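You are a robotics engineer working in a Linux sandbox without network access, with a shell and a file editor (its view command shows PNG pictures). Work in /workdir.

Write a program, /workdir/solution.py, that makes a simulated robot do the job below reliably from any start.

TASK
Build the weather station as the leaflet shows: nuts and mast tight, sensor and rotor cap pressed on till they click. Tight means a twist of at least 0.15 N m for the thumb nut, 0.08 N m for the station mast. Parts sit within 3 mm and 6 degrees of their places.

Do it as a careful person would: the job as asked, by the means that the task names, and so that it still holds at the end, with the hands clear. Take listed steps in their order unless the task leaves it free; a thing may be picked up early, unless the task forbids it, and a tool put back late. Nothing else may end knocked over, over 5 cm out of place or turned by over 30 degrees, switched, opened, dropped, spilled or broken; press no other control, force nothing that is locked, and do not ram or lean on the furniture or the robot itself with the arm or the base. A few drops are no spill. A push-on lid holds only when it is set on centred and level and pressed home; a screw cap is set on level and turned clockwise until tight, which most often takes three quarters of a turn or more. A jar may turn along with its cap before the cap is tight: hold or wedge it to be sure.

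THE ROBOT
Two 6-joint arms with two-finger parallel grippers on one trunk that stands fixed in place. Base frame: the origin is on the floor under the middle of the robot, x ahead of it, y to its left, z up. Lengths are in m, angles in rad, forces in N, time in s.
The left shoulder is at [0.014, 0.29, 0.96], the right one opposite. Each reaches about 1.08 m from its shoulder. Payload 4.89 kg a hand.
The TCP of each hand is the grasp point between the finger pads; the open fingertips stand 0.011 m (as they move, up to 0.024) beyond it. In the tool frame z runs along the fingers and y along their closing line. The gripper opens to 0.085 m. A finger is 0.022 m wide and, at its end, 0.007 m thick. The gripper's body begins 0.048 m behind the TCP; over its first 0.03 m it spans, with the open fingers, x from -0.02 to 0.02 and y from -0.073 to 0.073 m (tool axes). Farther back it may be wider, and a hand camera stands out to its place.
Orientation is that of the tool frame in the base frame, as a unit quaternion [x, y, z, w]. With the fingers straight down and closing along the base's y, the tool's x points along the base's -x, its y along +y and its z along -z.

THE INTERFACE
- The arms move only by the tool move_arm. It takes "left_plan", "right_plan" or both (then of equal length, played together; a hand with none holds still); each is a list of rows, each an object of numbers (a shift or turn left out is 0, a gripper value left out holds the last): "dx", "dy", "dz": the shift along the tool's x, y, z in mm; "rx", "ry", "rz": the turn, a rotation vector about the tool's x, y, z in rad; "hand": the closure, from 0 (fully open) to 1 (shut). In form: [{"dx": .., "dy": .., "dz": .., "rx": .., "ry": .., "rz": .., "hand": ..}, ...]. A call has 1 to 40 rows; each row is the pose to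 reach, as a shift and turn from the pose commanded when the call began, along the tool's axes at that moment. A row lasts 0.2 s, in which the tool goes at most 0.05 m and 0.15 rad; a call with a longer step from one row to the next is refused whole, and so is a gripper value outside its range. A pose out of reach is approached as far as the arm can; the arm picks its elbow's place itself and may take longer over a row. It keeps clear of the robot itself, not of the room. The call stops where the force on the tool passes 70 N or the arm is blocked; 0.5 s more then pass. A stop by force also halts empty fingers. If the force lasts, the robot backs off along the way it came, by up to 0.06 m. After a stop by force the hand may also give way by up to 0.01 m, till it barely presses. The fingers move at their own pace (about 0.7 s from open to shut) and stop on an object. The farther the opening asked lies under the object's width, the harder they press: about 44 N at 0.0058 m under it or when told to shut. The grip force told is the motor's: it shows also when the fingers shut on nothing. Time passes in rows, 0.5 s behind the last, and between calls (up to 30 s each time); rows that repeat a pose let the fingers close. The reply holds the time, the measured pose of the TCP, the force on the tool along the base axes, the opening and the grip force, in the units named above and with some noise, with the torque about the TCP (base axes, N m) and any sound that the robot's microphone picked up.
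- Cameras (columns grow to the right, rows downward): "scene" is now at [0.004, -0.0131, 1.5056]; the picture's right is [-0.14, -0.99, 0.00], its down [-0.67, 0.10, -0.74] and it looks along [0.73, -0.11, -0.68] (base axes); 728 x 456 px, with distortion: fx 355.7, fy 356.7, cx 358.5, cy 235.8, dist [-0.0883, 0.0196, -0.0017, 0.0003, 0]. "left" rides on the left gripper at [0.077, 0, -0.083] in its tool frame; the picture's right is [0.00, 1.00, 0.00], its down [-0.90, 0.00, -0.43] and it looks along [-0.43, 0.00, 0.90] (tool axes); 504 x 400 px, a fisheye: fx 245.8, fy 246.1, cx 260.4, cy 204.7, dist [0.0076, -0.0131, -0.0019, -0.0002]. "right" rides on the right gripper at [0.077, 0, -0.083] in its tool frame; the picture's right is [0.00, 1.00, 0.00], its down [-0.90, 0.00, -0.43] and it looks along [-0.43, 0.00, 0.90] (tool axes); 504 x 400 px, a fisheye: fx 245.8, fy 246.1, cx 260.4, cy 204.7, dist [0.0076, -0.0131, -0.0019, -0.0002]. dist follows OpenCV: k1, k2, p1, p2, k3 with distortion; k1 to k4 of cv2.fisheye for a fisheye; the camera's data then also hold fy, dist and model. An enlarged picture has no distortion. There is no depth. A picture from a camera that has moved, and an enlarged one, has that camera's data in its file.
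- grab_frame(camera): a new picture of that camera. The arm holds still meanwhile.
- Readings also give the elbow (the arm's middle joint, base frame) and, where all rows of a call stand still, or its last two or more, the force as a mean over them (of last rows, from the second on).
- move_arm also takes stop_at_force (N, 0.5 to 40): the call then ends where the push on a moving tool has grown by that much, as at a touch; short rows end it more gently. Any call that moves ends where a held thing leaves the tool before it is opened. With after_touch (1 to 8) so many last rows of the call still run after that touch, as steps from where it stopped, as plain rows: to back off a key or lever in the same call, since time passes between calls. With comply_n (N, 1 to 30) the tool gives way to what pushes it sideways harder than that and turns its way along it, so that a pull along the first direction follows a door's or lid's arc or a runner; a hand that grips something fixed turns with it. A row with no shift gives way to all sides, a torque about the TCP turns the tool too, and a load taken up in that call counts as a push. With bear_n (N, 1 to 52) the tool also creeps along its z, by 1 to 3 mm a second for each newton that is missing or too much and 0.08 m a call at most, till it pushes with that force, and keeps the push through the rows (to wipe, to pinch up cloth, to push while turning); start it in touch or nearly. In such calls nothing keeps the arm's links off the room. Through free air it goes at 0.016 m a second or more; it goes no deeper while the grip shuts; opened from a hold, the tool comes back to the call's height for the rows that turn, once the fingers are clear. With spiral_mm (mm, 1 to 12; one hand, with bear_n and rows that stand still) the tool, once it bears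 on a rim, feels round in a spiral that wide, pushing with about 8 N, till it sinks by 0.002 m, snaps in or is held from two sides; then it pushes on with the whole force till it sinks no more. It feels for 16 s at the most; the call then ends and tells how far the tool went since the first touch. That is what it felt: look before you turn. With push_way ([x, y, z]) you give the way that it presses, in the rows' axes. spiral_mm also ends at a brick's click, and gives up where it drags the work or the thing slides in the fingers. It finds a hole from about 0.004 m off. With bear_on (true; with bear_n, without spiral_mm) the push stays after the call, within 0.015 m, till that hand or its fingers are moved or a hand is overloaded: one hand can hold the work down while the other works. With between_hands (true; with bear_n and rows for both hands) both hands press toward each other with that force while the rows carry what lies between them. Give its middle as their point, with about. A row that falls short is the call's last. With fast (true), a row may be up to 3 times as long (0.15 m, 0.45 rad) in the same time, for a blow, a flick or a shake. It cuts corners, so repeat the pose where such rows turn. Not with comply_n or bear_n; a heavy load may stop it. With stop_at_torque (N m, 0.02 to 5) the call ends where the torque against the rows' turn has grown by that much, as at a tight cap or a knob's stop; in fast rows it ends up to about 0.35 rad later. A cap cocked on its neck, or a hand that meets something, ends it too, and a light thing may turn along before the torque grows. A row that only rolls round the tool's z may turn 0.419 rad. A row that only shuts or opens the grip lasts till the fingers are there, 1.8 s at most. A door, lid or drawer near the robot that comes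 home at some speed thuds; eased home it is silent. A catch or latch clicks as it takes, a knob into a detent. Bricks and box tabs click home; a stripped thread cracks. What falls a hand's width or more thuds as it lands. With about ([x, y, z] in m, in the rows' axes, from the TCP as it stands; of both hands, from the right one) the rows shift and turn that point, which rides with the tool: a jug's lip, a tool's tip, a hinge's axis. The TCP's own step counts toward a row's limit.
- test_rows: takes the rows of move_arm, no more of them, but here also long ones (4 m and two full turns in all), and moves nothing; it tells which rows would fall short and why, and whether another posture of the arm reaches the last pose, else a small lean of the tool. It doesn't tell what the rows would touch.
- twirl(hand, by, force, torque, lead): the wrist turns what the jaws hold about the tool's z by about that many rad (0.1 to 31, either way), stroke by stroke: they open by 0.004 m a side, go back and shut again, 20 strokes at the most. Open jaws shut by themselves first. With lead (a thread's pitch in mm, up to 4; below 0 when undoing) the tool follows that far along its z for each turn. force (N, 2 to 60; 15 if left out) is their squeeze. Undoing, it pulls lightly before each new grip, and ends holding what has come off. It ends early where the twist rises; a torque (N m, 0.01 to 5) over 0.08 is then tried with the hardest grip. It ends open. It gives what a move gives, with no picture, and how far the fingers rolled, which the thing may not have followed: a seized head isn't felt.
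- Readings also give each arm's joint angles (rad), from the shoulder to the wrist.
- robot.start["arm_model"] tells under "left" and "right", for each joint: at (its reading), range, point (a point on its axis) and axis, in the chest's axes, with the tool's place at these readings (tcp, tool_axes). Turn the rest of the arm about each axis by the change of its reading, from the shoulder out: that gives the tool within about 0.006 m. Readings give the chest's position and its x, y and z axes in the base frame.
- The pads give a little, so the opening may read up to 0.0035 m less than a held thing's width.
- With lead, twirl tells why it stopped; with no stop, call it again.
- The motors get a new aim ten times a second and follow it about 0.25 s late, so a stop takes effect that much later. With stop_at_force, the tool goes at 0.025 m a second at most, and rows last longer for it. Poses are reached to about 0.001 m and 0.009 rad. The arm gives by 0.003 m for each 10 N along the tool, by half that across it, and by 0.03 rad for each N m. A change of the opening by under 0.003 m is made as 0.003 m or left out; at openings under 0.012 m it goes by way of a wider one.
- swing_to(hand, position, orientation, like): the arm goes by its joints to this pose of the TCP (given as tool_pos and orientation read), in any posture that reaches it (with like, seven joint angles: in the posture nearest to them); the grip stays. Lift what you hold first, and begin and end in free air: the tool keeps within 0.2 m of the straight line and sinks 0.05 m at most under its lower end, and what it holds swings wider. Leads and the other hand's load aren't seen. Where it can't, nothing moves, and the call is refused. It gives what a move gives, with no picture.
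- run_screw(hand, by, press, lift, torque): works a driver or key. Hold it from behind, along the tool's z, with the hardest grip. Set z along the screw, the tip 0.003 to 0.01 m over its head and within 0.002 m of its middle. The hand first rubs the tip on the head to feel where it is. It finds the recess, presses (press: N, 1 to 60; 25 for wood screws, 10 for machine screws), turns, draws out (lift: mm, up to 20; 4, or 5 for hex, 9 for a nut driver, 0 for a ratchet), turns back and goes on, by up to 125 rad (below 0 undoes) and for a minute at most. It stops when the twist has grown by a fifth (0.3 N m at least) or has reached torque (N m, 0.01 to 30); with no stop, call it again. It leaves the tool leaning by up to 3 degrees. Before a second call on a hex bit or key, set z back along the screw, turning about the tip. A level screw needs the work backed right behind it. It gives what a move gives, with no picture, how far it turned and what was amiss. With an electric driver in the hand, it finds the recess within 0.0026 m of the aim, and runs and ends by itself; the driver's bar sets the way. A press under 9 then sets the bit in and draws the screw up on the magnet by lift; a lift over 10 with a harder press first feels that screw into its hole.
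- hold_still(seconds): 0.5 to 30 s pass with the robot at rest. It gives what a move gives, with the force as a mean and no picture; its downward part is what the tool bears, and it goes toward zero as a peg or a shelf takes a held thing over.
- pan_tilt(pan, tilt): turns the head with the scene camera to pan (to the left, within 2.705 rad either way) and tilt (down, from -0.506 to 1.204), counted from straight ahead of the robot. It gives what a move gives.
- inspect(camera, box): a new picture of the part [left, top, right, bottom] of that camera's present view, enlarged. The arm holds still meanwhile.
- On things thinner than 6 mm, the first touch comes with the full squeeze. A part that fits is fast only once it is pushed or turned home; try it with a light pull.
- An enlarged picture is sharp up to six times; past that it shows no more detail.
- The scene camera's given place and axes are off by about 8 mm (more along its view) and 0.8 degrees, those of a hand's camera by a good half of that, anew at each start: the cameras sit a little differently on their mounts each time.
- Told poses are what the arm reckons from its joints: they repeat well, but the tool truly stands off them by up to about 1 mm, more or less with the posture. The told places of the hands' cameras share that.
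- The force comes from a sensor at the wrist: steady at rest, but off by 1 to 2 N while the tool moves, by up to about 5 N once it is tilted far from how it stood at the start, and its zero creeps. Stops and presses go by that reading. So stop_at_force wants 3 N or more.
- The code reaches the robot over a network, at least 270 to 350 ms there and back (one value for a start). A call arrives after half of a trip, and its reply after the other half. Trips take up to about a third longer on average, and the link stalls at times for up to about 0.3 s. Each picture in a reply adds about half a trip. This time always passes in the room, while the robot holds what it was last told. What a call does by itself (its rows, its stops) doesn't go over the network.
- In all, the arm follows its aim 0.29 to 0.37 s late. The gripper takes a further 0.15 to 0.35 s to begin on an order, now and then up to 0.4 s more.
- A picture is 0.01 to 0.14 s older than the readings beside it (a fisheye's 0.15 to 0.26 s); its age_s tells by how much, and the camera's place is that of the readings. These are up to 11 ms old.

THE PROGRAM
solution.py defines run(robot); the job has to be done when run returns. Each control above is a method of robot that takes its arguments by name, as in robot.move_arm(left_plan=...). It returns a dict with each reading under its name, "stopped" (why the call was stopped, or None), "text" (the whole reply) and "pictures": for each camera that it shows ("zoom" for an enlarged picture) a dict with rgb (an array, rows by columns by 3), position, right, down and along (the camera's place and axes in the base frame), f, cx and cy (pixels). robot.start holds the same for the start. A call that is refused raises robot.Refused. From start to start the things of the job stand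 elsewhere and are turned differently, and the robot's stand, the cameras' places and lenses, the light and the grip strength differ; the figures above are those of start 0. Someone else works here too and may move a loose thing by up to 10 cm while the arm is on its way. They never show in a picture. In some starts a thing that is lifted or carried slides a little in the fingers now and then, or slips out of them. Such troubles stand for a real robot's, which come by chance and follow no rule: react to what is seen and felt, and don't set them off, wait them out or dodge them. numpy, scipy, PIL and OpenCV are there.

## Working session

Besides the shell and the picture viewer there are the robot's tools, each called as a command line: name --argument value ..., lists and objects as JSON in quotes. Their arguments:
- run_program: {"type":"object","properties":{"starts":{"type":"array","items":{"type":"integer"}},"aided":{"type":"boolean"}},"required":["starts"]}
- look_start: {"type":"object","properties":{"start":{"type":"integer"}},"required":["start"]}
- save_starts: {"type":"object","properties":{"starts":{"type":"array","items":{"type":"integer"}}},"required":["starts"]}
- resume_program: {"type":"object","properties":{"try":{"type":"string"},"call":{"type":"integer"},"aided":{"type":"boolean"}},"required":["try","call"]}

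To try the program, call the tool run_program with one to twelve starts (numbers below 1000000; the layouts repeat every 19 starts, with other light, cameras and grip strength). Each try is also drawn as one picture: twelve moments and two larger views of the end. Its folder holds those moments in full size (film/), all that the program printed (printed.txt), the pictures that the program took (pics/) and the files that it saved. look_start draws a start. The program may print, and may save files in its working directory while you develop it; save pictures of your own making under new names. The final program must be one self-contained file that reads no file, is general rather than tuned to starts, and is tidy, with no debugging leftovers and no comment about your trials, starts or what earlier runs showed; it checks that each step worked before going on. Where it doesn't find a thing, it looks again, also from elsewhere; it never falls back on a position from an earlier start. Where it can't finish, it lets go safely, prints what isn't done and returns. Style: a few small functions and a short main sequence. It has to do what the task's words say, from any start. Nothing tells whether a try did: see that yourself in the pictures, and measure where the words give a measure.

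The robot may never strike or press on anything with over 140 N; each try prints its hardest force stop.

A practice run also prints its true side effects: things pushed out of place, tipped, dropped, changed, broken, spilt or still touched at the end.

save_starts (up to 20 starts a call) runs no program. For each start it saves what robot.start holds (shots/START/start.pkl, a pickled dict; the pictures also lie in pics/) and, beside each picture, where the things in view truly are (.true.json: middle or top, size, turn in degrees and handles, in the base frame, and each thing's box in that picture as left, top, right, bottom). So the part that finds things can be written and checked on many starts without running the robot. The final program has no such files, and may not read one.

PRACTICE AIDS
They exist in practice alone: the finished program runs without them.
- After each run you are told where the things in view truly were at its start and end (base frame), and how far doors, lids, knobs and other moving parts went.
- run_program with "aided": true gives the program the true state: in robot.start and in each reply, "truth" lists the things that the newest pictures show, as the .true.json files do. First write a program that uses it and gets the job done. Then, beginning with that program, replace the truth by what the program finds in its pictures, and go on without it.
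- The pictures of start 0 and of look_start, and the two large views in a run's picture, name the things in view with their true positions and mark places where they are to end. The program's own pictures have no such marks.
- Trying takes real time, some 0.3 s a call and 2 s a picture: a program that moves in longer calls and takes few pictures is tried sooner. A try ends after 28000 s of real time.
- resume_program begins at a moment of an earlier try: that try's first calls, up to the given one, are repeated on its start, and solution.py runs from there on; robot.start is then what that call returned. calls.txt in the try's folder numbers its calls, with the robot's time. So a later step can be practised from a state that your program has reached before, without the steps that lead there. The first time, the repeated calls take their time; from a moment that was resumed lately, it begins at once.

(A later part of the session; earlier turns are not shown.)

View /workdir/tmp/a.png

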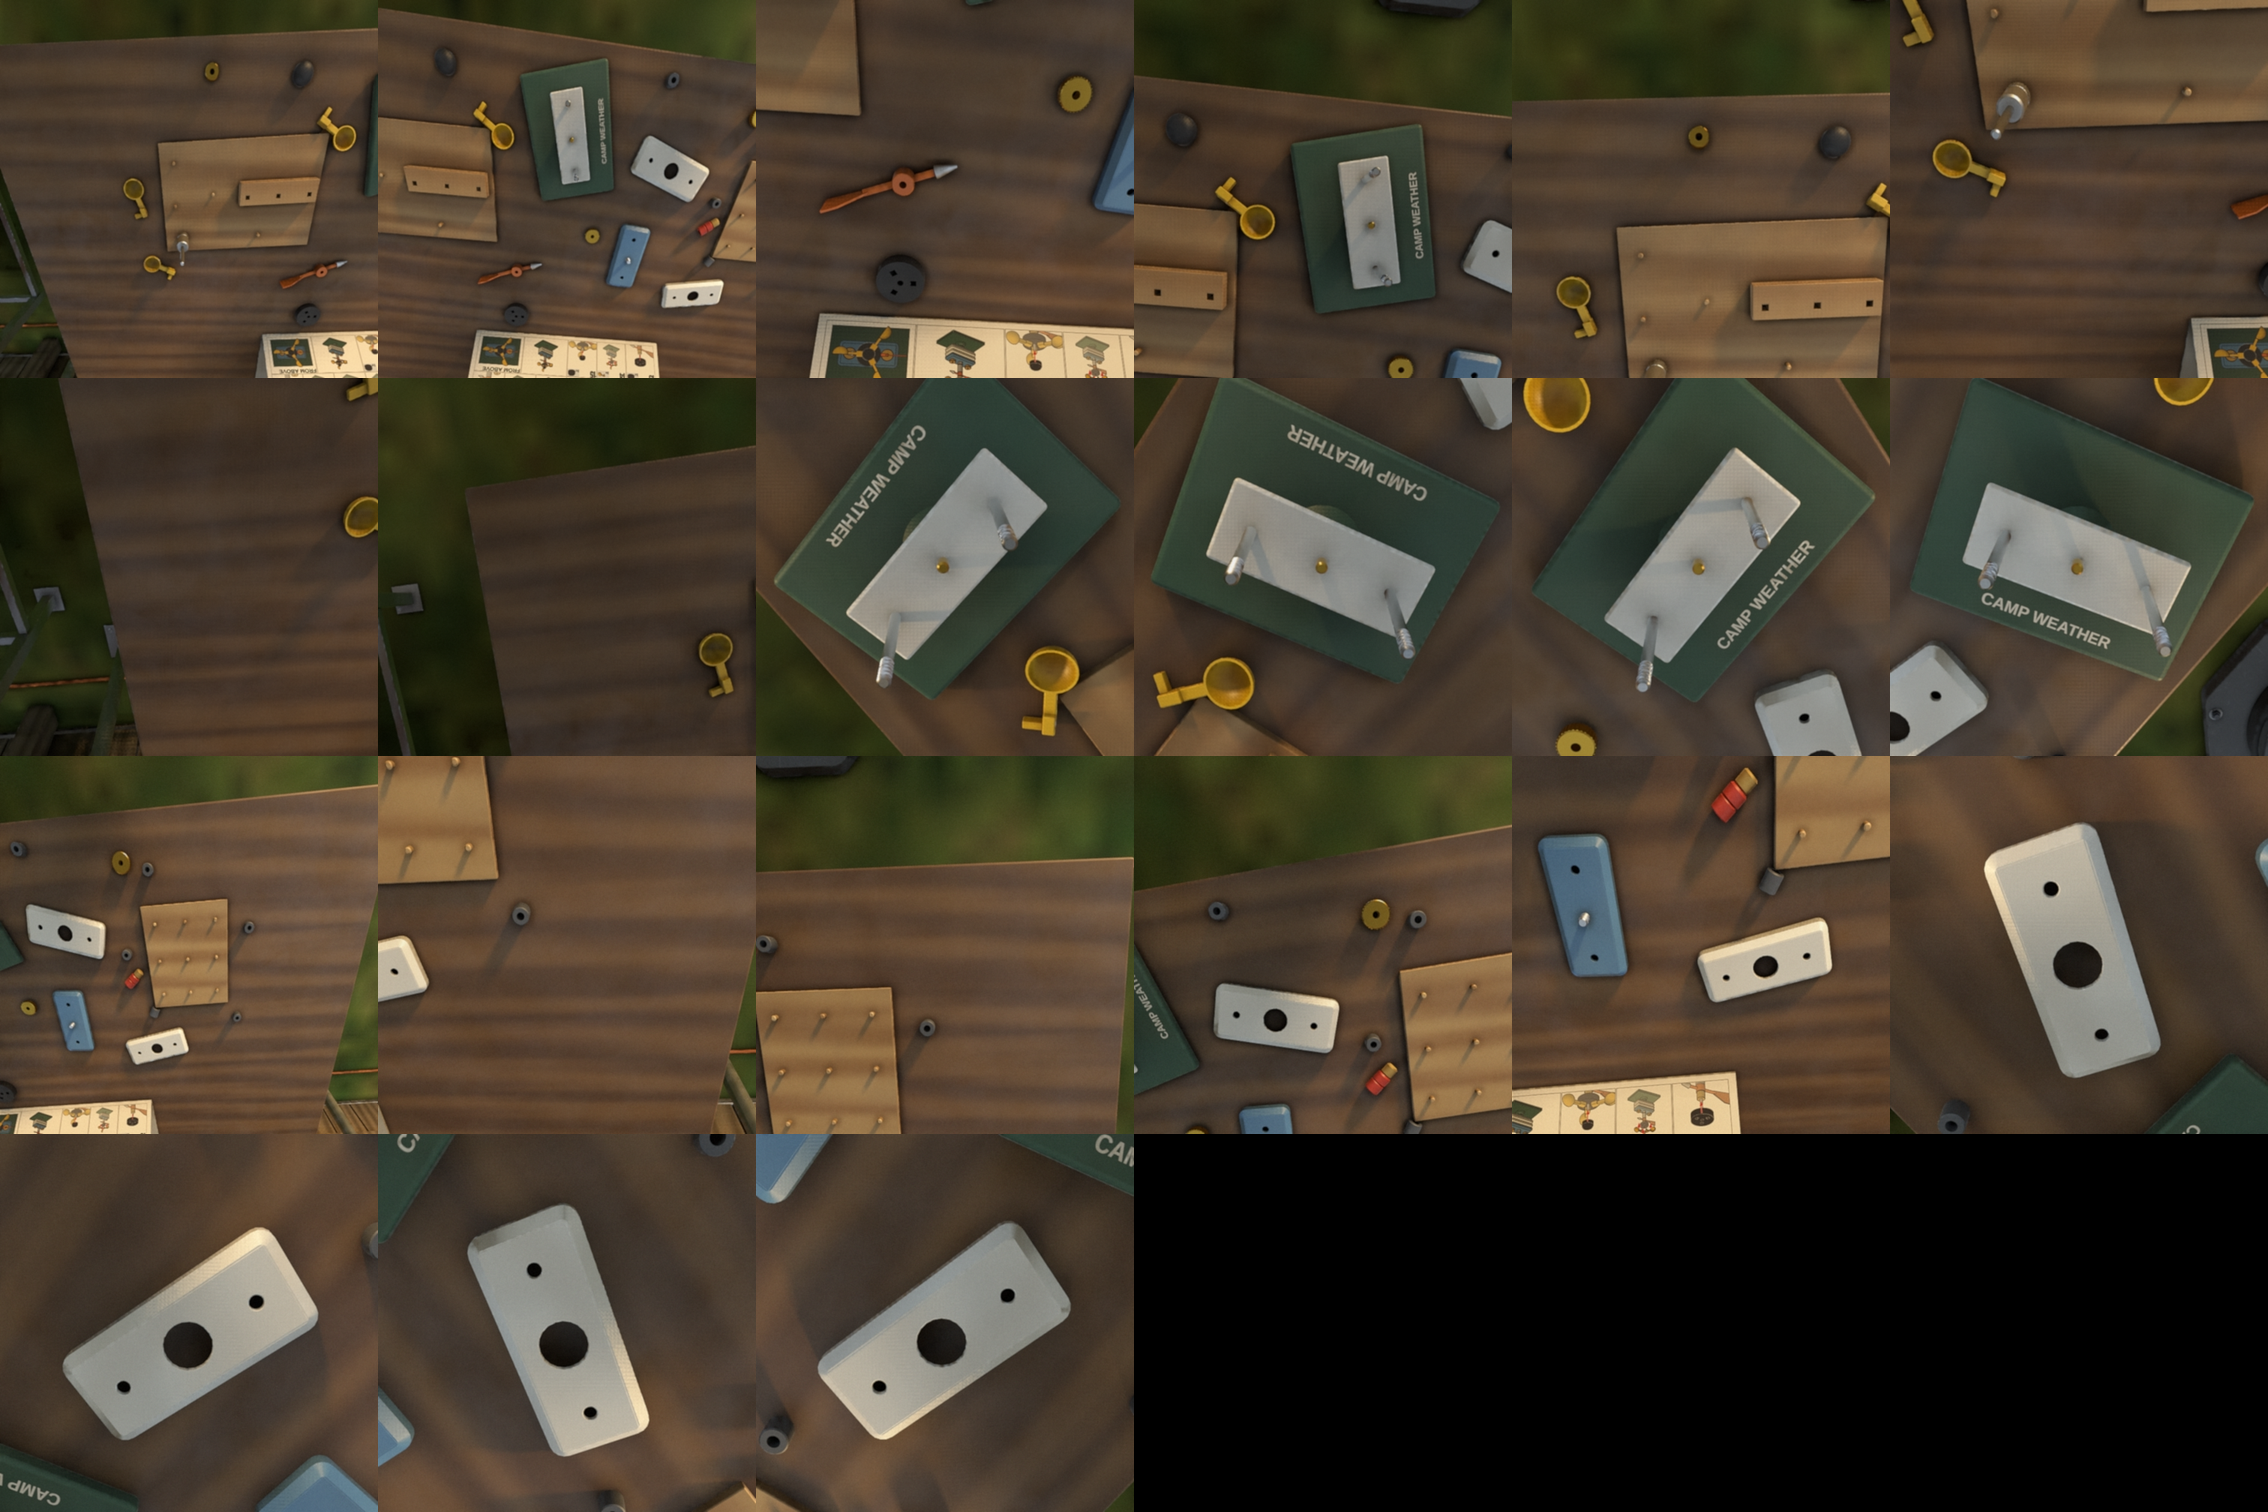

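run_program --starts '[20,22,23,24,25,26,27,28,29,30,31,32]' --aided true

```text
start 20: the program ran to its end; ended at 93 s after 48 calls; force stops 0; side effects: none; picture: runs/017_start20/film.png
truly, at the start (base frame, m): station foot middle [0.691, -0.13, 0.802], turned -97.0 degrees; shield louvre middle [0.716, 0.037, 0.747], turned -5.0 degrees; shield louvre middle [0.683, 0.349, 0.747], turned 71.0 degrees; shield roof middle [0.861, -0.032, 0.753], turned 142.0 degrees; shield spacer middle [0.675, 0.125, 0.748], turned -15.0 degrees; shield spacer middle [1.031, 0.082, 0.748], turned 156.0 degrees; shield spacer middle [0.828, 0.148, 0.756], turned -165.0 degrees; shield spacer middle [0.967, 0.215, 0.748], turned 81.0 degrees; shield spacer middle [0.839, 0.064, 0.748], turned 53.0 degrees; shield spacer middle [0.838, 0.358, 0.748], turned -146.0 degrees; wind vane middle [1.005, -0.061, 0.754], turned -112.0 degrees; spindle collar middle [0.917, -0.286, 0.749], turned 62.0 degrees; rotor hub middle [0.825, -0.231, 0.748], turned 141.0 degrees; wind cup middle [0.671, -0.266, 0.747], turned -112.0 degrees; wind cup middle [0.738, -0.617, 0.747], turned 75.0 degrees; wind cup middle [0.665, -0.516, 0.75], turned -113.0 degrees
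truly, at the end (base frame, m): station foot middle [0.691, -0.13, 0.802], turned -97.0 degrees; shield louvre middle [0.716, 0.037, 0.747], turned -5.0 degrees; shield louvre middle [0.683, 0.349, 0.747], turned 71.0 degrees; shield roof middle [0.861, -0.032, 0.753], turned 142.0 degrees; shield spacer middle [0.675, 0.125, 0.748], turned -15.0 degrees; shield spacer middle [1.031, 0.082, 0.748], turned 156.0 degrees; shield spacer middle [0.828, 0.148, 0.756], turned -165.0 degrees; shield spacer middle [0.967, 0.215, 0.748], turned 81.0 degrees; shield spacer middle [0.839, 0.064, 0.748], turned 53.0 degrees; shield spacer middle [0.838, 0.358, 0.748], turned -146.0 degrees; wind vane middle [1.005, -0.061, 0.754], turned -112.0 degrees; spindle collar middle [0.917, -0.286, 0.749], turned 62.0 degrees; rotor hub middle [0.825, -0.231, 0.748], turned 141.0 degrees; wind cup middle [0.671, -0.266, 0.747], turned -112.0 degrees; wind cup middle [0.738, -0.617, 0.747], turned 75.0 degrees; wind cup middle [0.665, -0.516, 0.75], turned -113.0 degrees

start 22: the program ran to its end; ended at 91 s after 48 calls; force stops 0; side effects: none; picture: runs/017_start22/film.png
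truly, at the start (base frame, m): station foot middle [0.868, -0.176, 0.802], turned -86.0 degrees; shield louvre middle [0.695, 0.046, 0.747], turned 89.0 degrees; shield louvre middle [0.702, -0.136, 0.747], turned 161.0 degrees; shield roof middle [0.878, 0.022, 0.753], turned -98.0 degrees; shield spacer middle [0.629, 0.264, 0.748], turned 3.0 degrees; shield spacer middle [0.941, -0.003, 0.748], turned -137.0 degrees; shield spacer middle [0.817, -0.034, 0.748], turned -82.0 degrees; shield spacer middle [0.78, -0.056, 0.748], turned -132.0 degrees; shield spacer middle [0.642, 0.299, 0.748], turned -126.0 degrees; shield spacer middle [0.985, -0.001, 0.748], turned 46.0 degrees; wind vane middle [0.967, -0.525, 0.754], turned 150.0 degrees; spindle collar middle [0.741, -0.245, 0.749], turned 12.0 degrees; rotor hub middle [0.653, -0.293, 0.748], turned 162.0 degrees; wind cup middle [0.728, -0.578, 0.747], turned 70.0 degrees; wind cup middle [0.961, -0.219, 0.747], turned -95.0 degrees; wind cup middle [0.952, -0.395, 0.747], turned -175.0 degrees
truly, at the end (base frame, m): station foot middle [0.868, -0.176, 0.802], turned -86.0 degrees; shield louvre middle [0.695, 0.046, 0.747], turned 89.0 degrees; shield louvre middle [0.702, -0.136, 0.747], turned 161.0 degrees; shield roof middle [0.878, 0.022, 0.753], turned -98.0 degrees; shield spacer middle [0.629, 0.264, 0.748], turned 3.0 degrees; shield spacer middle [0.941, -0.003, 0.748], turned -137.0 degrees; shield spacer middle [0.817, -0.034, 0.748], turned -82.0 degrees; shield spacer middle [0.78, -0.056, 0.748], turned -132.0 degrees; shield spacer middle [0.642, 0.299, 0.748], turned -126.0 degrees; shield spacer middle [0.985, -0.001, 0.748], turned 46.0 degrees; wind vane middle [0.967, -0.525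, 0.754], turned 150.0 degrees; spindle collar middle [0.741, -0.245, 0.749], turned 12.0 degrees; rotor hub middle [0.653, -0.293, 0.748], turned 162.0 degrees; wind cup middle [0.728, -0.578, 0.747], turned 70.0 degrees; wind cup middle [0.961, -0.219, 0.747], turned -95.0 degrees; wind cup middle [0.952, -0.395, 0.747], turned -175.0 degrees

start 23: the program ran to its end; ended at 87 s after 45 calls; force stops 0; side effects: none; picture: runs/017_start23/film.png
truly, at the start (base frame, m): station foot middle [0.961, -0.161, 0.802], turned 131.0 degrees; shield louvre middle [0.748, -0.016, 0.747], turned -75.0 degrees; shield louvre middle [0.868, 0.054, 0.747], turned -70.0 degrees; shield roof middle [0.985, 0.161, 0.753], turned -100.0 degrees; shield spacer middle [0.963, 0.347, 0.748], turned 68.0 degrees; shield spacer middle [0.697, 0.237, 0.748], turned -50.0 degrees; shield spacer middle [0.822, -0.149, 0.748], turned 93.0 degrees; shield spacer middle [0.76, 0.16, 0.756], turned -5.0 degrees; shield spacer middle [0.682, 0.076, 0.748], turned 74.0 degrees; shield spacer middle [0.973, 0.04, 0.748], turned -39.0 degrees; wind vane middle [0.737, -0.353, 0.756], turned -178.0 degrees; spindle collar middle [0.734, -0.262, 0.749], turned -63.0 degrees; rotor hub middle [0.777, -0.62, 0.748], turned -62.0 degrees; wind cup middle [0.723, -0.496, 0.748], turned -62.0 degrees; wind cup middle [0.962, -0.429, 0.747], turned -153.0 degrees; wind cup middle [0.923, -0.476, 0.753], turned -177.0 degrees
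truly, at the end (base frame, m): station foot middle [0.961, -0.161, 0.802], turned 131.0 degrees; shield louvre middle [0.748, -0.016, 0.747], turned -75.0 degrees; shield louvre middle [0.868, 0.054, 0.747], turned -70.0 degrees; shield roof middle [0.985, 0.161, 0.753], turned -100.0 degrees; shield spacer middle [0.963, 0.347, 0.748], turned 68.0 degrees; shield spacer middle [0.697, 0.237, 0.748], turned -50.0 degrees; shield spacer middle [0.822, -0.149, 0.748], turned 93.0 degrees; shield spacer middle [0.76, 0.16, 0.756], turned -5.0 degrees; shield spacer middle [0.682, 0.076, 0.748], turned 74.0 degrees; shield spacer middle [0.973, 0.04, 0.748], turned -39.0 degrees; wind vane middle [0.737, -0.353, 0.756], turned -178.0 degrees; spindle collar middle [0.734, -0.262, 0.749], turned -63.0 degrees; rotor hub middle [0.777, -0.62, 0.748], turned -62.0 degrees; wind cup middle [0.723, -0.496, 0.748], turned -62.0 degrees; wind cup middle [0.962, -0.429, 0.747], turned -153.0 degrees; wind cup middle [0.923, -0.476, 0.753], turned -177.0 degrees

start 24: the program ran to its end; ended at 94 s after 48 calls; force stops 0; side effects: none; picture: runs/017_start24/film.png
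truly, at the start (base frame, m): station foot middle [0.838, -0.168, 0.802], turned -179.0 degrees; shield louvre middle [0.71, -0.015, 0.747], turned -94.0 degrees; shield louvre middle [0.8, -0.023, 0.747], turned -99.0 degrees; shield roof middle [0.88, -0.015, 0.753], turned -90.0 degrees; shield spacer middle [0.682, -0.23, 0.748], turned 64.0 degrees; shield spacer middle [0.637, -0.087, 0.748], turned -77.0 degrees; shield spacer middle [0.974, -0.035, 0.748], turned 20.0 degrees; shield spacer middle [0.703, 0.076, 0.748], turned -111.0 degrees; shield spacer middle [0.886, 0.277, 0.748], turned -78.0 degrees; shield spacer middle [0.784, 0.234, 0.748], turned 178.0 degrees; wind vane middle [0.757, -0.306, 0.754], turned 42.0 degrees; spindle collar middle [0.793, -0.661, 0.749], turned 69.0 degrees; rotor hub middle [0.72, -0.683, 0.748], turned 86.0 degrees; wind cup middle [0.979, -0.516, 0.747], turned -25.0 degrees; wind cup middle [0.748, -0.533, 0.756], turned -178.0 degrees; wind cup middle [0.953, -0.292, 0.748], turned -123.0 degrees
truly, at the end (base frame, m): station foot middle [0.838, -0.168, 0.802], turned -179.0 degrees; shield louvre middle [0.71, -0.015, 0.747], turned -94.0 degrees; shield louvre middle [0.8, -0.023, 0.747], turned -99.0 degrees; shield roof middle [0.88, -0.015, 0.753], turned -90.0 degrees; shield spacer middle [0.682, -0.23, 0.748], turned 64.0 degrees; shield spacer middle [0.637, -0.087, 0.748], turned -77.0 degrees; shield spacer middle [0.974, -0.035, 0.748], turned 20.0 degrees; shield spacer middle [0.703, 0.076, 0.748], turned -111.0 degrees; shield spacer middle [0.886, 0.277, 0.748], turned -78.0 degrees; shield spacer middle [0.784, 0.234, 0.748], turned 178.0 degrees; wind vane middle [0.757, -0.306, 0.754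], turned 42.0 degrees; spindle collar middle [0.793, -0.661, 0.749], turned 69.0 degrees; rotor hub middle [0.72, -0.683, 0.748], turned 86.0 degrees; wind cup middle [0.979, -0.516, 0.747], turned -25.0 degrees; wind cup middle [0.748, -0.533, 0.756], turned -178.0 degrees; wind cup middle [0.953, -0.292, 0.748], turned -123.0 degrees

start 25: the program ran to its end; ended at 95 s after 48 calls; force stops 0; side effects: none; picture: runs/017_start25/film.png
truly, at the start (base frame, m): station foot middle [0.821, -0.129, 0.802], turned -88.0 degrees; shield louvre middle [0.706, 0.019, 0.747], turned -99.0 degrees; shield louvre middle [0.79, 0.035, 0.747], turned -90.0 degrees; shield roof middle [0.897, 0.064, 0.753], turned 179.0 degrees; shield spacer middle [0.669, 0.184, 0.748], turned -42.0 degrees; shield spacer middle [0.997, 0.028, 0.748], turned -22.0 degrees; shield spacer middle [0.647, 0.142, 0.748], turned 66.0 degrees; shield spacer middle [0.637, -0.046, 0.748], turned -171.0 degrees; shield spacer middle [0.682, 0.314, 0.748], turned -91.0 degrees; shield spacer middle [0.961, -0.22, 0.748], turned 68.0 degrees; wind vane middle [0.669, -0.374, 0.754], turned -67.0 degrees; spindle collar middle [0.859, -0.371, 0.757], turned 32.0 degrees; rotor hub middle [0.679, -0.523, 0.748], turned -2.0 degrees; wind cup middle [0.66, -0.128, 0.748], turned -153.0 degrees; wind cup middle [0.794, -0.608, 0.748], turned 82.0 degrees; wind cup middle [0.694, -0.248, 0.747], turned -154.0 degrees
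truly, at the end (base frame, m): station foot middle [0.821, -0.129, 0.802], turned -88.0 degrees; shield louvre middle [0.706, 0.019, 0.747], turned -99.0 degrees; shield louvre middle [0.79, 0.035, 0.747], turned -90.0 degrees; shield roof middle [0.897, 0.064, 0.753], turned 179.0 degrees; shield spacer middle [0.669, 0.184, 0.748], turned -42.0 degrees; shield spacer middle [0.997, 0.028, 0.748], turned -22.0 degrees; shield spacer middle [0.647, 0.142, 0.748], turned 66.0 degrees; shield spacer middle [0.637, -0.046, 0.748], turned -171.0 degrees; shield spacer middle [0.682, 0.314, 0.748], turned -91.0 degrees; shield spacer middle [0.961, -0.22, 0.748], turned 68.0 degrees; wind vane middle [0.669, -0.374, 0.754], turned -67.0 degrees; spindle collar middle [0.859, -0.371, 0.757], turned 32.0 degrees; rotor hub middle [0.679, -0.523, 0.748], turned -2.0 degrees; wind cup middle [0.66, -0.128, 0.748], turned -153.0 degrees; wind cup middle [0.794, -0.608, 0.748], turned 82.0 degrees; wind cup middle [0.694, -0.248, 0.747], turned -154.0 degrees

start 26: the program ran to its end; ended at 83 s after 43 calls; force stops 0; side effects: none; picture: runs/017_start26/film.png
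truly, at the start (base frame, m): station foot middle [0.905, -0.267, 0.802], turned -4.0 degrees; shield louvre middle [0.683, -0.209, 0.747], turned -179.0 degrees; shield louvre middle [0.859, 0.248, 0.747], turned -1.0 degrees; shield roof middle [0.852, -0.057, 0.753], turned -101.0 degrees; shield spacer middle [0.678, -0.031, 0.748], turned 79.0 degrees; shield spacer middle [0.754, 0.038, 0.756], turned -94.0 degrees; shield spacer middle [1.012, -0.037, 0.748], turned 153.0 degrees; shield spacer middle [0.818, -0.166, 0.748], turned 165.0 degrees; shield spacer middle [0.961, -0.135, 0.748], turned -79.0 degrees; shield spacer middle [0.778, -0.135, 0.748], turned 85.0 degrees; wind vane middle [0.706, -0.323, 0.754], turned 177.0 degrees; spindle collar middle [0.702, -0.274, 0.749], turned 160.0 degrees; rotor hub middle [0.856, -0.761, 0.748], turned 15.0 degrees; wind cup middle [0.676, -0.257, 0.747], turned 14.0 degrees; wind cup middle [0.721, -0.117, 0.748], turned 122.0 degrees; wind cup middle [0.923, -0.658, 0.747], turned -17.0 degrees
truly, at the end (base frame, m): station foot middle [0.905, -0.267, 0.802], turned -4.0 degrees; shield louvre middle [0.683, -0.209, 0.747], turned -179.0 degrees; shield louvre middle [0.859, 0.248, 0.747], turned -1.0 degrees; shield roof middle [0.852, -0.057, 0.753], turned -101.0 degrees; shield spacer middle [0.678, -0.031, 0.748], turned 79.0 degrees; shield spacer middle [0.754, 0.038, 0.756], turned -94.0 degrees; shield spacer middle [1.012, -0.037, 0.748], turned 153.0 degrees; shield spacer middle [0.818, -0.166, 0.748], turned 165.0 degrees; shield spacer middle [0.961, -0.135, 0.748], turned -79.0 degrees; shield spacer middle [0.778, -0.135, 0.748], turned 85.0 degrees; wind vane middle [0.706, -0.323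, 0.754], turned 177.0 degrees; spindle collar middle [0.702, -0.274, 0.749], turned 160.0 degrees; rotor hub middle [0.856, -0.761, 0.748], turned 15.0 degrees; wind cup middle [0.676, -0.257, 0.747], turned 14.0 degrees; wind cup middle [0.721, -0.117, 0.748], turned 122.0 degrees; wind cup middle [0.923, -0.658, 0.747], turned -17.0 degrees

start 27: the program ran to its end; ended at 95 s after 48 calls; force stops 0; side effects: none; picture: runs/017_start27/film.png
truly, at the start (base frame, m): station foot middle [0.84, -0.2, 0.802], turned -90.0 degrees; shield louvre middle [0.677, -0.022, 0.747], turned -103.0 degrees; shield louvre middle [0.688, -0.234, 0.747], turned -177.0 degrees; shield roof middle [0.802, -0.018, 0.753], turned 4.0 degrees; shield spacer middle [0.61, 0.017, 0.748], turned 163.0 degrees; shield spacer middle [0.687, 0.152, 0.748], turned -95.0 degrees; shield spacer middle [0.772, 0.107, 0.756], turned 39.0 degrees; shield spacer middle [0.686, 0.077, 0.748], turned -12.0 degrees; shield spacer middle [0.992, -0.119, 0.748], turned -156.0 degrees; shield spacer middle [0.744, -0.111, 0.748], turned -161.0 degrees; wind vane middle [0.995, -0.229, 0.754], turned -106.0 degrees; spindle collar middle [0.792, -0.51, 0.757], turned -1.0 degrees; rotor hub middle [0.887, -0.718, 0.748], turned -131.0 degrees; wind cup middle [0.66, -0.512, 0.748], turned 97.0 degrees; wind cup middle [0.714, -0.336, 0.748], turned -150.0 degrees; wind cup middle [0.954, -0.581, 0.747], turned -22.0 degrees
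truly, at the end (base frame, m): station foot middle [0.84, -0.2, 0.802], turned -90.0 degrees; shield louvre middle [0.677, -0.022, 0.747], turned -103.0 degrees; shield louvre middle [0.688, -0.234, 0.747], turned -177.0 degrees; shield roof middle [0.802, -0.018, 0.753], turned 4.0 degrees; shield spacer middle [0.61, 0.017, 0.748], turned 163.0 degrees; shield spacer middle [0.687, 0.152, 0.748], turned -95.0 degrees; shield spacer middle [0.772, 0.107, 0.756], turned 39.0 degrees; shield spacer middle [0.686, 0.077, 0.748], turned -12.0 degrees; shield spacer middle [0.992, -0.119, 0.748], turned -156.0 degrees; shield spacer middle [0.744, -0.111, 0.748], turned -161.0 degrees; wind vane middle [0.995, -0.229, 0.754], turned -106.0 degrees; spindle collar middle [0.792, -0.51, 0.757], turned -1.0 degrees; rotor hub middle [0.887, -0.718, 0.748], turned -131.0 degrees; wind cup middle [0.66, -0.512, 0.748], turned 97.0 degrees; wind cup middle [0.714, -0.336, 0.748], turned -150.0 degrees; wind cup middle [0.954, -0.581, 0.747], turned -22.0 degrees

start 28: the program ran to its end; ended at 85 s after 43 calls; force stops 0; side effects: none; picture: runs/017_start28/film.png
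truly, at the start (base frame, m): station foot middle [0.887, -0.15, 0.802], turned -91.0 degrees; shield louvre middle [0.697, 0.037, 0.747], turned -73.0 degrees; shield louvre middle [0.804, 0.021, 0.747], turned -86.0 degrees; shield roof middle [1.006, 0.126, 0.753], turned 35.0 degrees; shield spacer middle [0.636, 0.146, 0.748], turned 21.0 degrees; shield spacer middle [0.891, 0.186, 0.748], turned -129.0 degrees; shield spacer middle [0.74, 0.174, 0.756], turned 56.0 degrees; shield spacer middle [0.66, 0.229, 0.748], turned -147.0 degrees; shield spacer middle [0.669, 0.304, 0.748], turned 17.0 degrees; shield spacer middle [0.817, 0.187, 0.756], turned 147.0 degrees; wind vane middle [0.929, -0.34, 0.762], turned 135.0 degrees; spindle collar middle [0.915, -0.523, 0.757], turned -97.0 degrees; rotor hub middle [0.731, -0.223, 0.748], turned -13.0 degrees; wind cup middle [0.721, -0.636, 0.747], turned -59.0 degrees; wind cup middle [0.637, -0.208, 0.747], turned -71.0 degrees; wind cup middle [0.664, -0.487, 0.748], turned -83.0 degrees
truly, at the end (base frame, m): station foot middle [0.887, -0.15, 0.802], turned -91.0 degrees; shield louvre middle [0.697, 0.037, 0.747], turned -73.0 degrees; shield louvre middle [0.804, 0.021, 0.747], turned -86.0 degrees; shield roof middle [1.006, 0.126, 0.753], turned 35.0 degrees; shield spacer middle [0.636, 0.146, 0.748], turned 21.0 degrees; shield spacer middle [0.891, 0.186, 0.748], turned -129.0 degrees; shield spacer middle [0.74, 0.174, 0.756], turned 56.0 degrees; shield spacer middle [0.66, 0.229, 0.748], turned -147.0 degrees; shield spacer middle [0.669, 0.304, 0.748], turned 17.0 degrees; shield spacer middle [0.817, 0.187, 0.756], turned 147.0 degrees; wind vane middle [0.929, -0.34, 0.762], turned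 135.0 degrees; spindle collar middle [0.915, -0.523, 0.757], turned -97.0 degrees; rotor hub middle [0.731, -0.223, 0.748], turned -13.0 degrees; wind cup middle [0.721, -0.636, 0.747], turned -59.0 degrees; wind cup middle [0.637, -0.208, 0.747], turned -71.0 degrees; wind cup middle [0.664, -0.487, 0.748], turned -83.0 degrees

start 29: the program ran to its end; ended at 91 s after 48 calls; force stops 0; side effects: none; picture: runs/017_start29/film.png
truly, at the start (base frame, m): station foot middle [0.812, -0.129, 0.802], turned 7.0 degrees; shield louvre middle [0.731, 0.028, 0.747], turned 109.0 degrees; shield louvre middle [0.854, 0.031, 0.747], turned 89.0 degrees; shield roof middle [0.986, 0.102, 0.753], turned -35.0 degrees; shield spacer middle [0.647, 0.174, 0.748], turned 20.0 degrees; shield spacer middle [0.706, 0.306, 0.748], turned -174.0 degrees; shield spacer middle [0.681, 0.131, 0.748], turned -57.0 degrees; shield spacer middle [0.713, 0.172, 0.756], turned 142.0 degrees; shield spacer middle [0.631, 0.137, 0.748], turned -49.0 degrees; shield spacer middle [0.781, -0.227, 0.748], turned 112.0 degrees; wind vane middle [0.974, -0.273, 0.754], turned 44.0 degrees; spindle collar middle [0.944, -0.51, 0.749], turned 109.0 degrees; rotor hub middle [0.735, -0.372, 0.756], turned 93.0 degrees; wind cup middle [0.691, -0.55, 0.747], turned -166.0 degrees; wind cup middle [0.635, -0.188, 0.748], turned -93.0 degrees; wind cup middle [0.688, -0.455, 0.747], turned 145.0 degrees
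truly, at the end (base frame, m): station foot middle [0.812, -0.129, 0.802], turned 7.0 degrees; shield louvre middle [0.731, 0.028, 0.747], turned 109.0 degrees; shield louvre middle [0.854, 0.031, 0.747], turned 89.0 degrees; shield roof middle [0.986, 0.102, 0.753], turned -35.0 degrees; shield spacer middle [0.647, 0.174, 0.748], turned 20.0 degrees; shield spacer middle [0.706, 0.306, 0.748], turned -174.0 degrees; shield spacer middle [0.681, 0.131, 0.748], turned -57.0 degrees; shield spacer middle [0.713, 0.172, 0.756], turned 142.0 degrees; shield spacer middle [0.631, 0.137, 0.748], turned -49.0 degrees; shield spacer middle [0.781, -0.227, 0.748], turned 112.0 degrees; wind vane middle [0.974, -0.273, 0.754], turned 44.0 degrees; spindle collar middle [0.944, -0.51, 0.749], turned 109.0 degrees; rotor hub middle [0.735, -0.372, 0.756], turned 93.0 degrees; wind cup middle [0.691, -0.55, 0.747], turned -166.0 degrees; wind cup middle [0.635, -0.188, 0.748], turned -93.0 degrees; wind cup middle [0.688, -0.455, 0.747], turned 145.0 degrees

start 30: the program ran to its end; ended at 85 s after 45 calls; force stops 0; side effects: none; picture: runs/017_start30/film.png
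truly, at the start (base frame, m): station foot middle [0.955, -0.195, 0.802], turned 160.0 degrees; shield louvre middle [0.727, 0.005, 0.747], turned -160.0 degrees; shield louvre middle [0.858, 0.029, 0.747], turned -90.0 degrees; shield roof middle [0.978, 0.05, 0.753], turned -180.0 degrees; shield spacer middle [0.818, -0.074, 0.748], turned 138.0 degrees; shield spacer middle [0.958, 0.133, 0.748], turned -159.0 degrees; shield spacer middle [0.879, 0.129, 0.756], turned -114.0 degrees; shield spacer middle [0.705, 0.168, 0.748], turned 25.0 degrees; shield spacer middle [0.837, 0.327, 0.748], turned -51.0 degrees; shield spacer middle [0.935, -0.053, 0.748], turned -121.0 degrees; wind vane middle [0.771, -0.458, 0.762], turned -98.0 degrees; spindle collar middle [0.812, -0.265, 0.749], turned 123.0 degrees; rotor hub middle [0.905, -0.499, 0.756], turned 104.0 degrees; wind cup middle [0.748, -0.217, 0.747], turned -64.0 degrees; wind cup middle [0.855, -0.664, 0.748], turned -55.0 degrees; wind cup middle [0.964, -0.459, 0.747], turned -115.0 degrees
truly, at the end (base frame, m): station foot middle [0.955, -0.195, 0.802], turned 160.0 degrees; shield louvre middle [0.727, 0.005, 0.747], turned -160.0 degrees; shield louvre middle [0.858, 0.029, 0.747], turned -90.0 degrees; shield roof middle [0.978, 0.05, 0.753], turned -180.0 degrees; shield spacer middle [0.818, -0.074, 0.748], turned 138.0 degrees; shield spacer middle [0.958, 0.133, 0.748], turned -159.0 degrees; shield spacer middle [0.879, 0.129, 0.756], turned -114.0 degrees; shield spacer middle [0.705, 0.168, 0.748], turned 25.0 degrees; shield spacer middle [0.837, 0.327, 0.748], turned -51.0 degrees; shield spacer middle [0.935, -0.053, 0.748], turned -121.0 degrees; wind vane middle [0.771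, -0.458, 0.762], turned -98.0 degrees; spindle collar middle [0.812, -0.265, 0.749], turned 123.0 degrees; rotor hub middle [0.905, -0.499, 0.756], turned 104.0 degrees; wind cup middle [0.748, -0.217, 0.747], turned -64.0 degrees; wind cup middle [0.855, -0.664, 0.748], turned -55.0 degrees; wind cup middle [0.964, -0.459, 0.747], turned -115.0 degrees

start 31: the program ran to its end; ended at 86 s after 48 calls; force stops 0; side effects: none; picture: runs/017_start31/film.png
truly, at the start (base frame, m): station foot middle [0.857, -0.175, 0.802], turned 168.0 degrees; shield louvre middle [0.685, 0.04, 0.747], turned -88.0 degrees; shield louvre middle [0.782, 0.005, 0.747], turned -72.0 degrees; shield roof middle [0.873, 0.043, 0.753], turned -94.0 degrees; shield spacer middle [0.957, -0.004, 0.748], turned 84.0 degrees; shield spacer middle [0.916, 0.203, 0.748], turned 96.0 degrees; shield spacer middle [0.846, 0.134, 0.756], turned 92.0 degrees; shield spacer middle [0.938, 0.266, 0.748], turned -109.0 degrees; shield spacer middle [0.989, 0.217, 0.748], turned 118.0 degrees; shield spacer middle [0.72, -0.237, 0.748], turned -69.0 degrees; wind vane middle [0.663, -0.246, 0.754], turned -96.0 degrees; spindle collar middle [0.783, -0.613, 0.749], turned -143.0 degrees; rotor hub middle [0.904, -0.313, 0.756], turned -65.0 degrees; wind cup middle [0.65, -0.421, 0.747], turned 131.0 degrees; wind cup middle [0.687, -0.051, 0.748], turned 108.0 degrees; wind cup middle [0.776, -0.413, 0.756], turned 105.0 degrees
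truly, at the end (base frame, m): station foot middle [0.857, -0.175, 0.802], turned 168.0 degrees; shield louvre middle [0.685, 0.04, 0.747], turned -88.0 degrees; shield louvre middle [0.782, 0.005, 0.747], turned -72.0 degrees; shield roof middle [0.873, 0.043, 0.753], turned -94.0 degrees; shield spacer middle [0.957, -0.004, 0.748], turned 84.0 degrees; shield spacer middle [0.916, 0.203, 0.748], turned 96.0 degrees; shield spacer middle [0.846, 0.134, 0.756], turned 92.0 degrees; shield spacer middle [0.938, 0.266, 0.748], turned -109.0 degrees; shield spacer middle [0.989, 0.217, 0.748], turned 118.0 degrees; shield spacer middle [0.72, -0.237, 0.748], turned -69.0 degrees; wind vane middle [0.663, -0.246, 0.754], turned -96.0 degrees; spindle collar middle [0.783, -0.613, 0.749], turned -143.0 degrees; rotor hub middle [0.904, -0.313, 0.756], turned -65.0 degrees; wind cup middle [0.65, -0.421, 0.747], turned 131.0 degrees; wind cup middle [0.687, -0.051, 0.748], turned 108.0 degrees; wind cup middle [0.776, -0.413, 0.756], turned 105.0 degrees

start 32: the program ran to its end; ended at 80 s after 43 calls; force stops 0; side effects: none; picture: runs/017_start32/film.png
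truly, at the start (base frame, m): station foot middle [0.941, -0.219, 0.802], turned 171.0 degrees; shield louvre middle [0.776, -0.006, 0.747], turned -77.0 degrees; shield louvre middle [0.762, -0.231, 0.747], turned 95.0 degrees; shield roof middle [0.904, -0.009, 0.753], turned -28.0 degrees; shield spacer middle [0.786, -0.141, 0.748], turned -172.0 degrees; shield spacer middle [0.686, -0.147, 0.748], turned -10.0 degrees; shield spacer middle [0.688, 0.224, 0.748], turned -163.0 degrees; shield spacer middle [0.742, 0.085, 0.756], turned -171.0 degrees; shield spacer middle [0.738, 0.18, 0.756], turned 170.0 degrees; shield spacer middle [0.834, 0.302, 0.748], turned 63.0 degrees; wind vane middle [0.792, -0.623, 0.76], turned 116.0 degrees; spindle collar middle [0.964, -0.32, 0.749], turned -98.0 degrees; rotor hub middle [0.912, -0.548, 0.748], turned 120.0 degrees; wind cup middle [0.73, -0.644, 0.747], turned 166.0 degrees; wind cup middle [0.657, -0.529, 0.753], turned 54.0 degrees; wind cup middle [0.679, -0.284, 0.748], turned -41.0 degrees
truly, at the end (base frame, m): station foot middle [0.941, -0.219, 0.802], turned 171.0 degrees; shield louvre middle [0.776, -0.006, 0.747], turned -77.0 degrees; shield louvre middle [0.762, -0.231, 0.747], turned 95.0 degrees; shield roof middle [0.904, -0.009, 0.753], turned -28.0 degrees; shield spacer middle [0.786, -0.141, 0.748], turned -172.0 degrees; shield spacer middle [0.686, -0.147, 0.748], turned -10.0 degrees; shield spacer middle [0.688, 0.224, 0.748], turned -163.0 degrees; shield spacer middle [0.742, 0.085, 0.756], turned -171.0 degrees; shield spacer middle [0.738, 0.18, 0.756], turned 170.0 degrees; shield spacer middle [0.834, 0.302, 0.748], turned 63.0 degrees; wind vane middle [0.792, -0.623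, 0.76], turned 116.0 degrees; spindle collar middle [0.964, -0.32, 0.749], turned -98.0 degrees; rotor hub middle [0.912, -0.548, 0.748], turned 120.0 degrees; wind cup middle [0.73, -0.644, 0.747], turned 166.0 degrees; wind cup middle [0.657, -0.529, 0.753], turned 54.0 degrees; wind cup middle [0.679, -0.284, 0.748], turned -41.0 degrees
```

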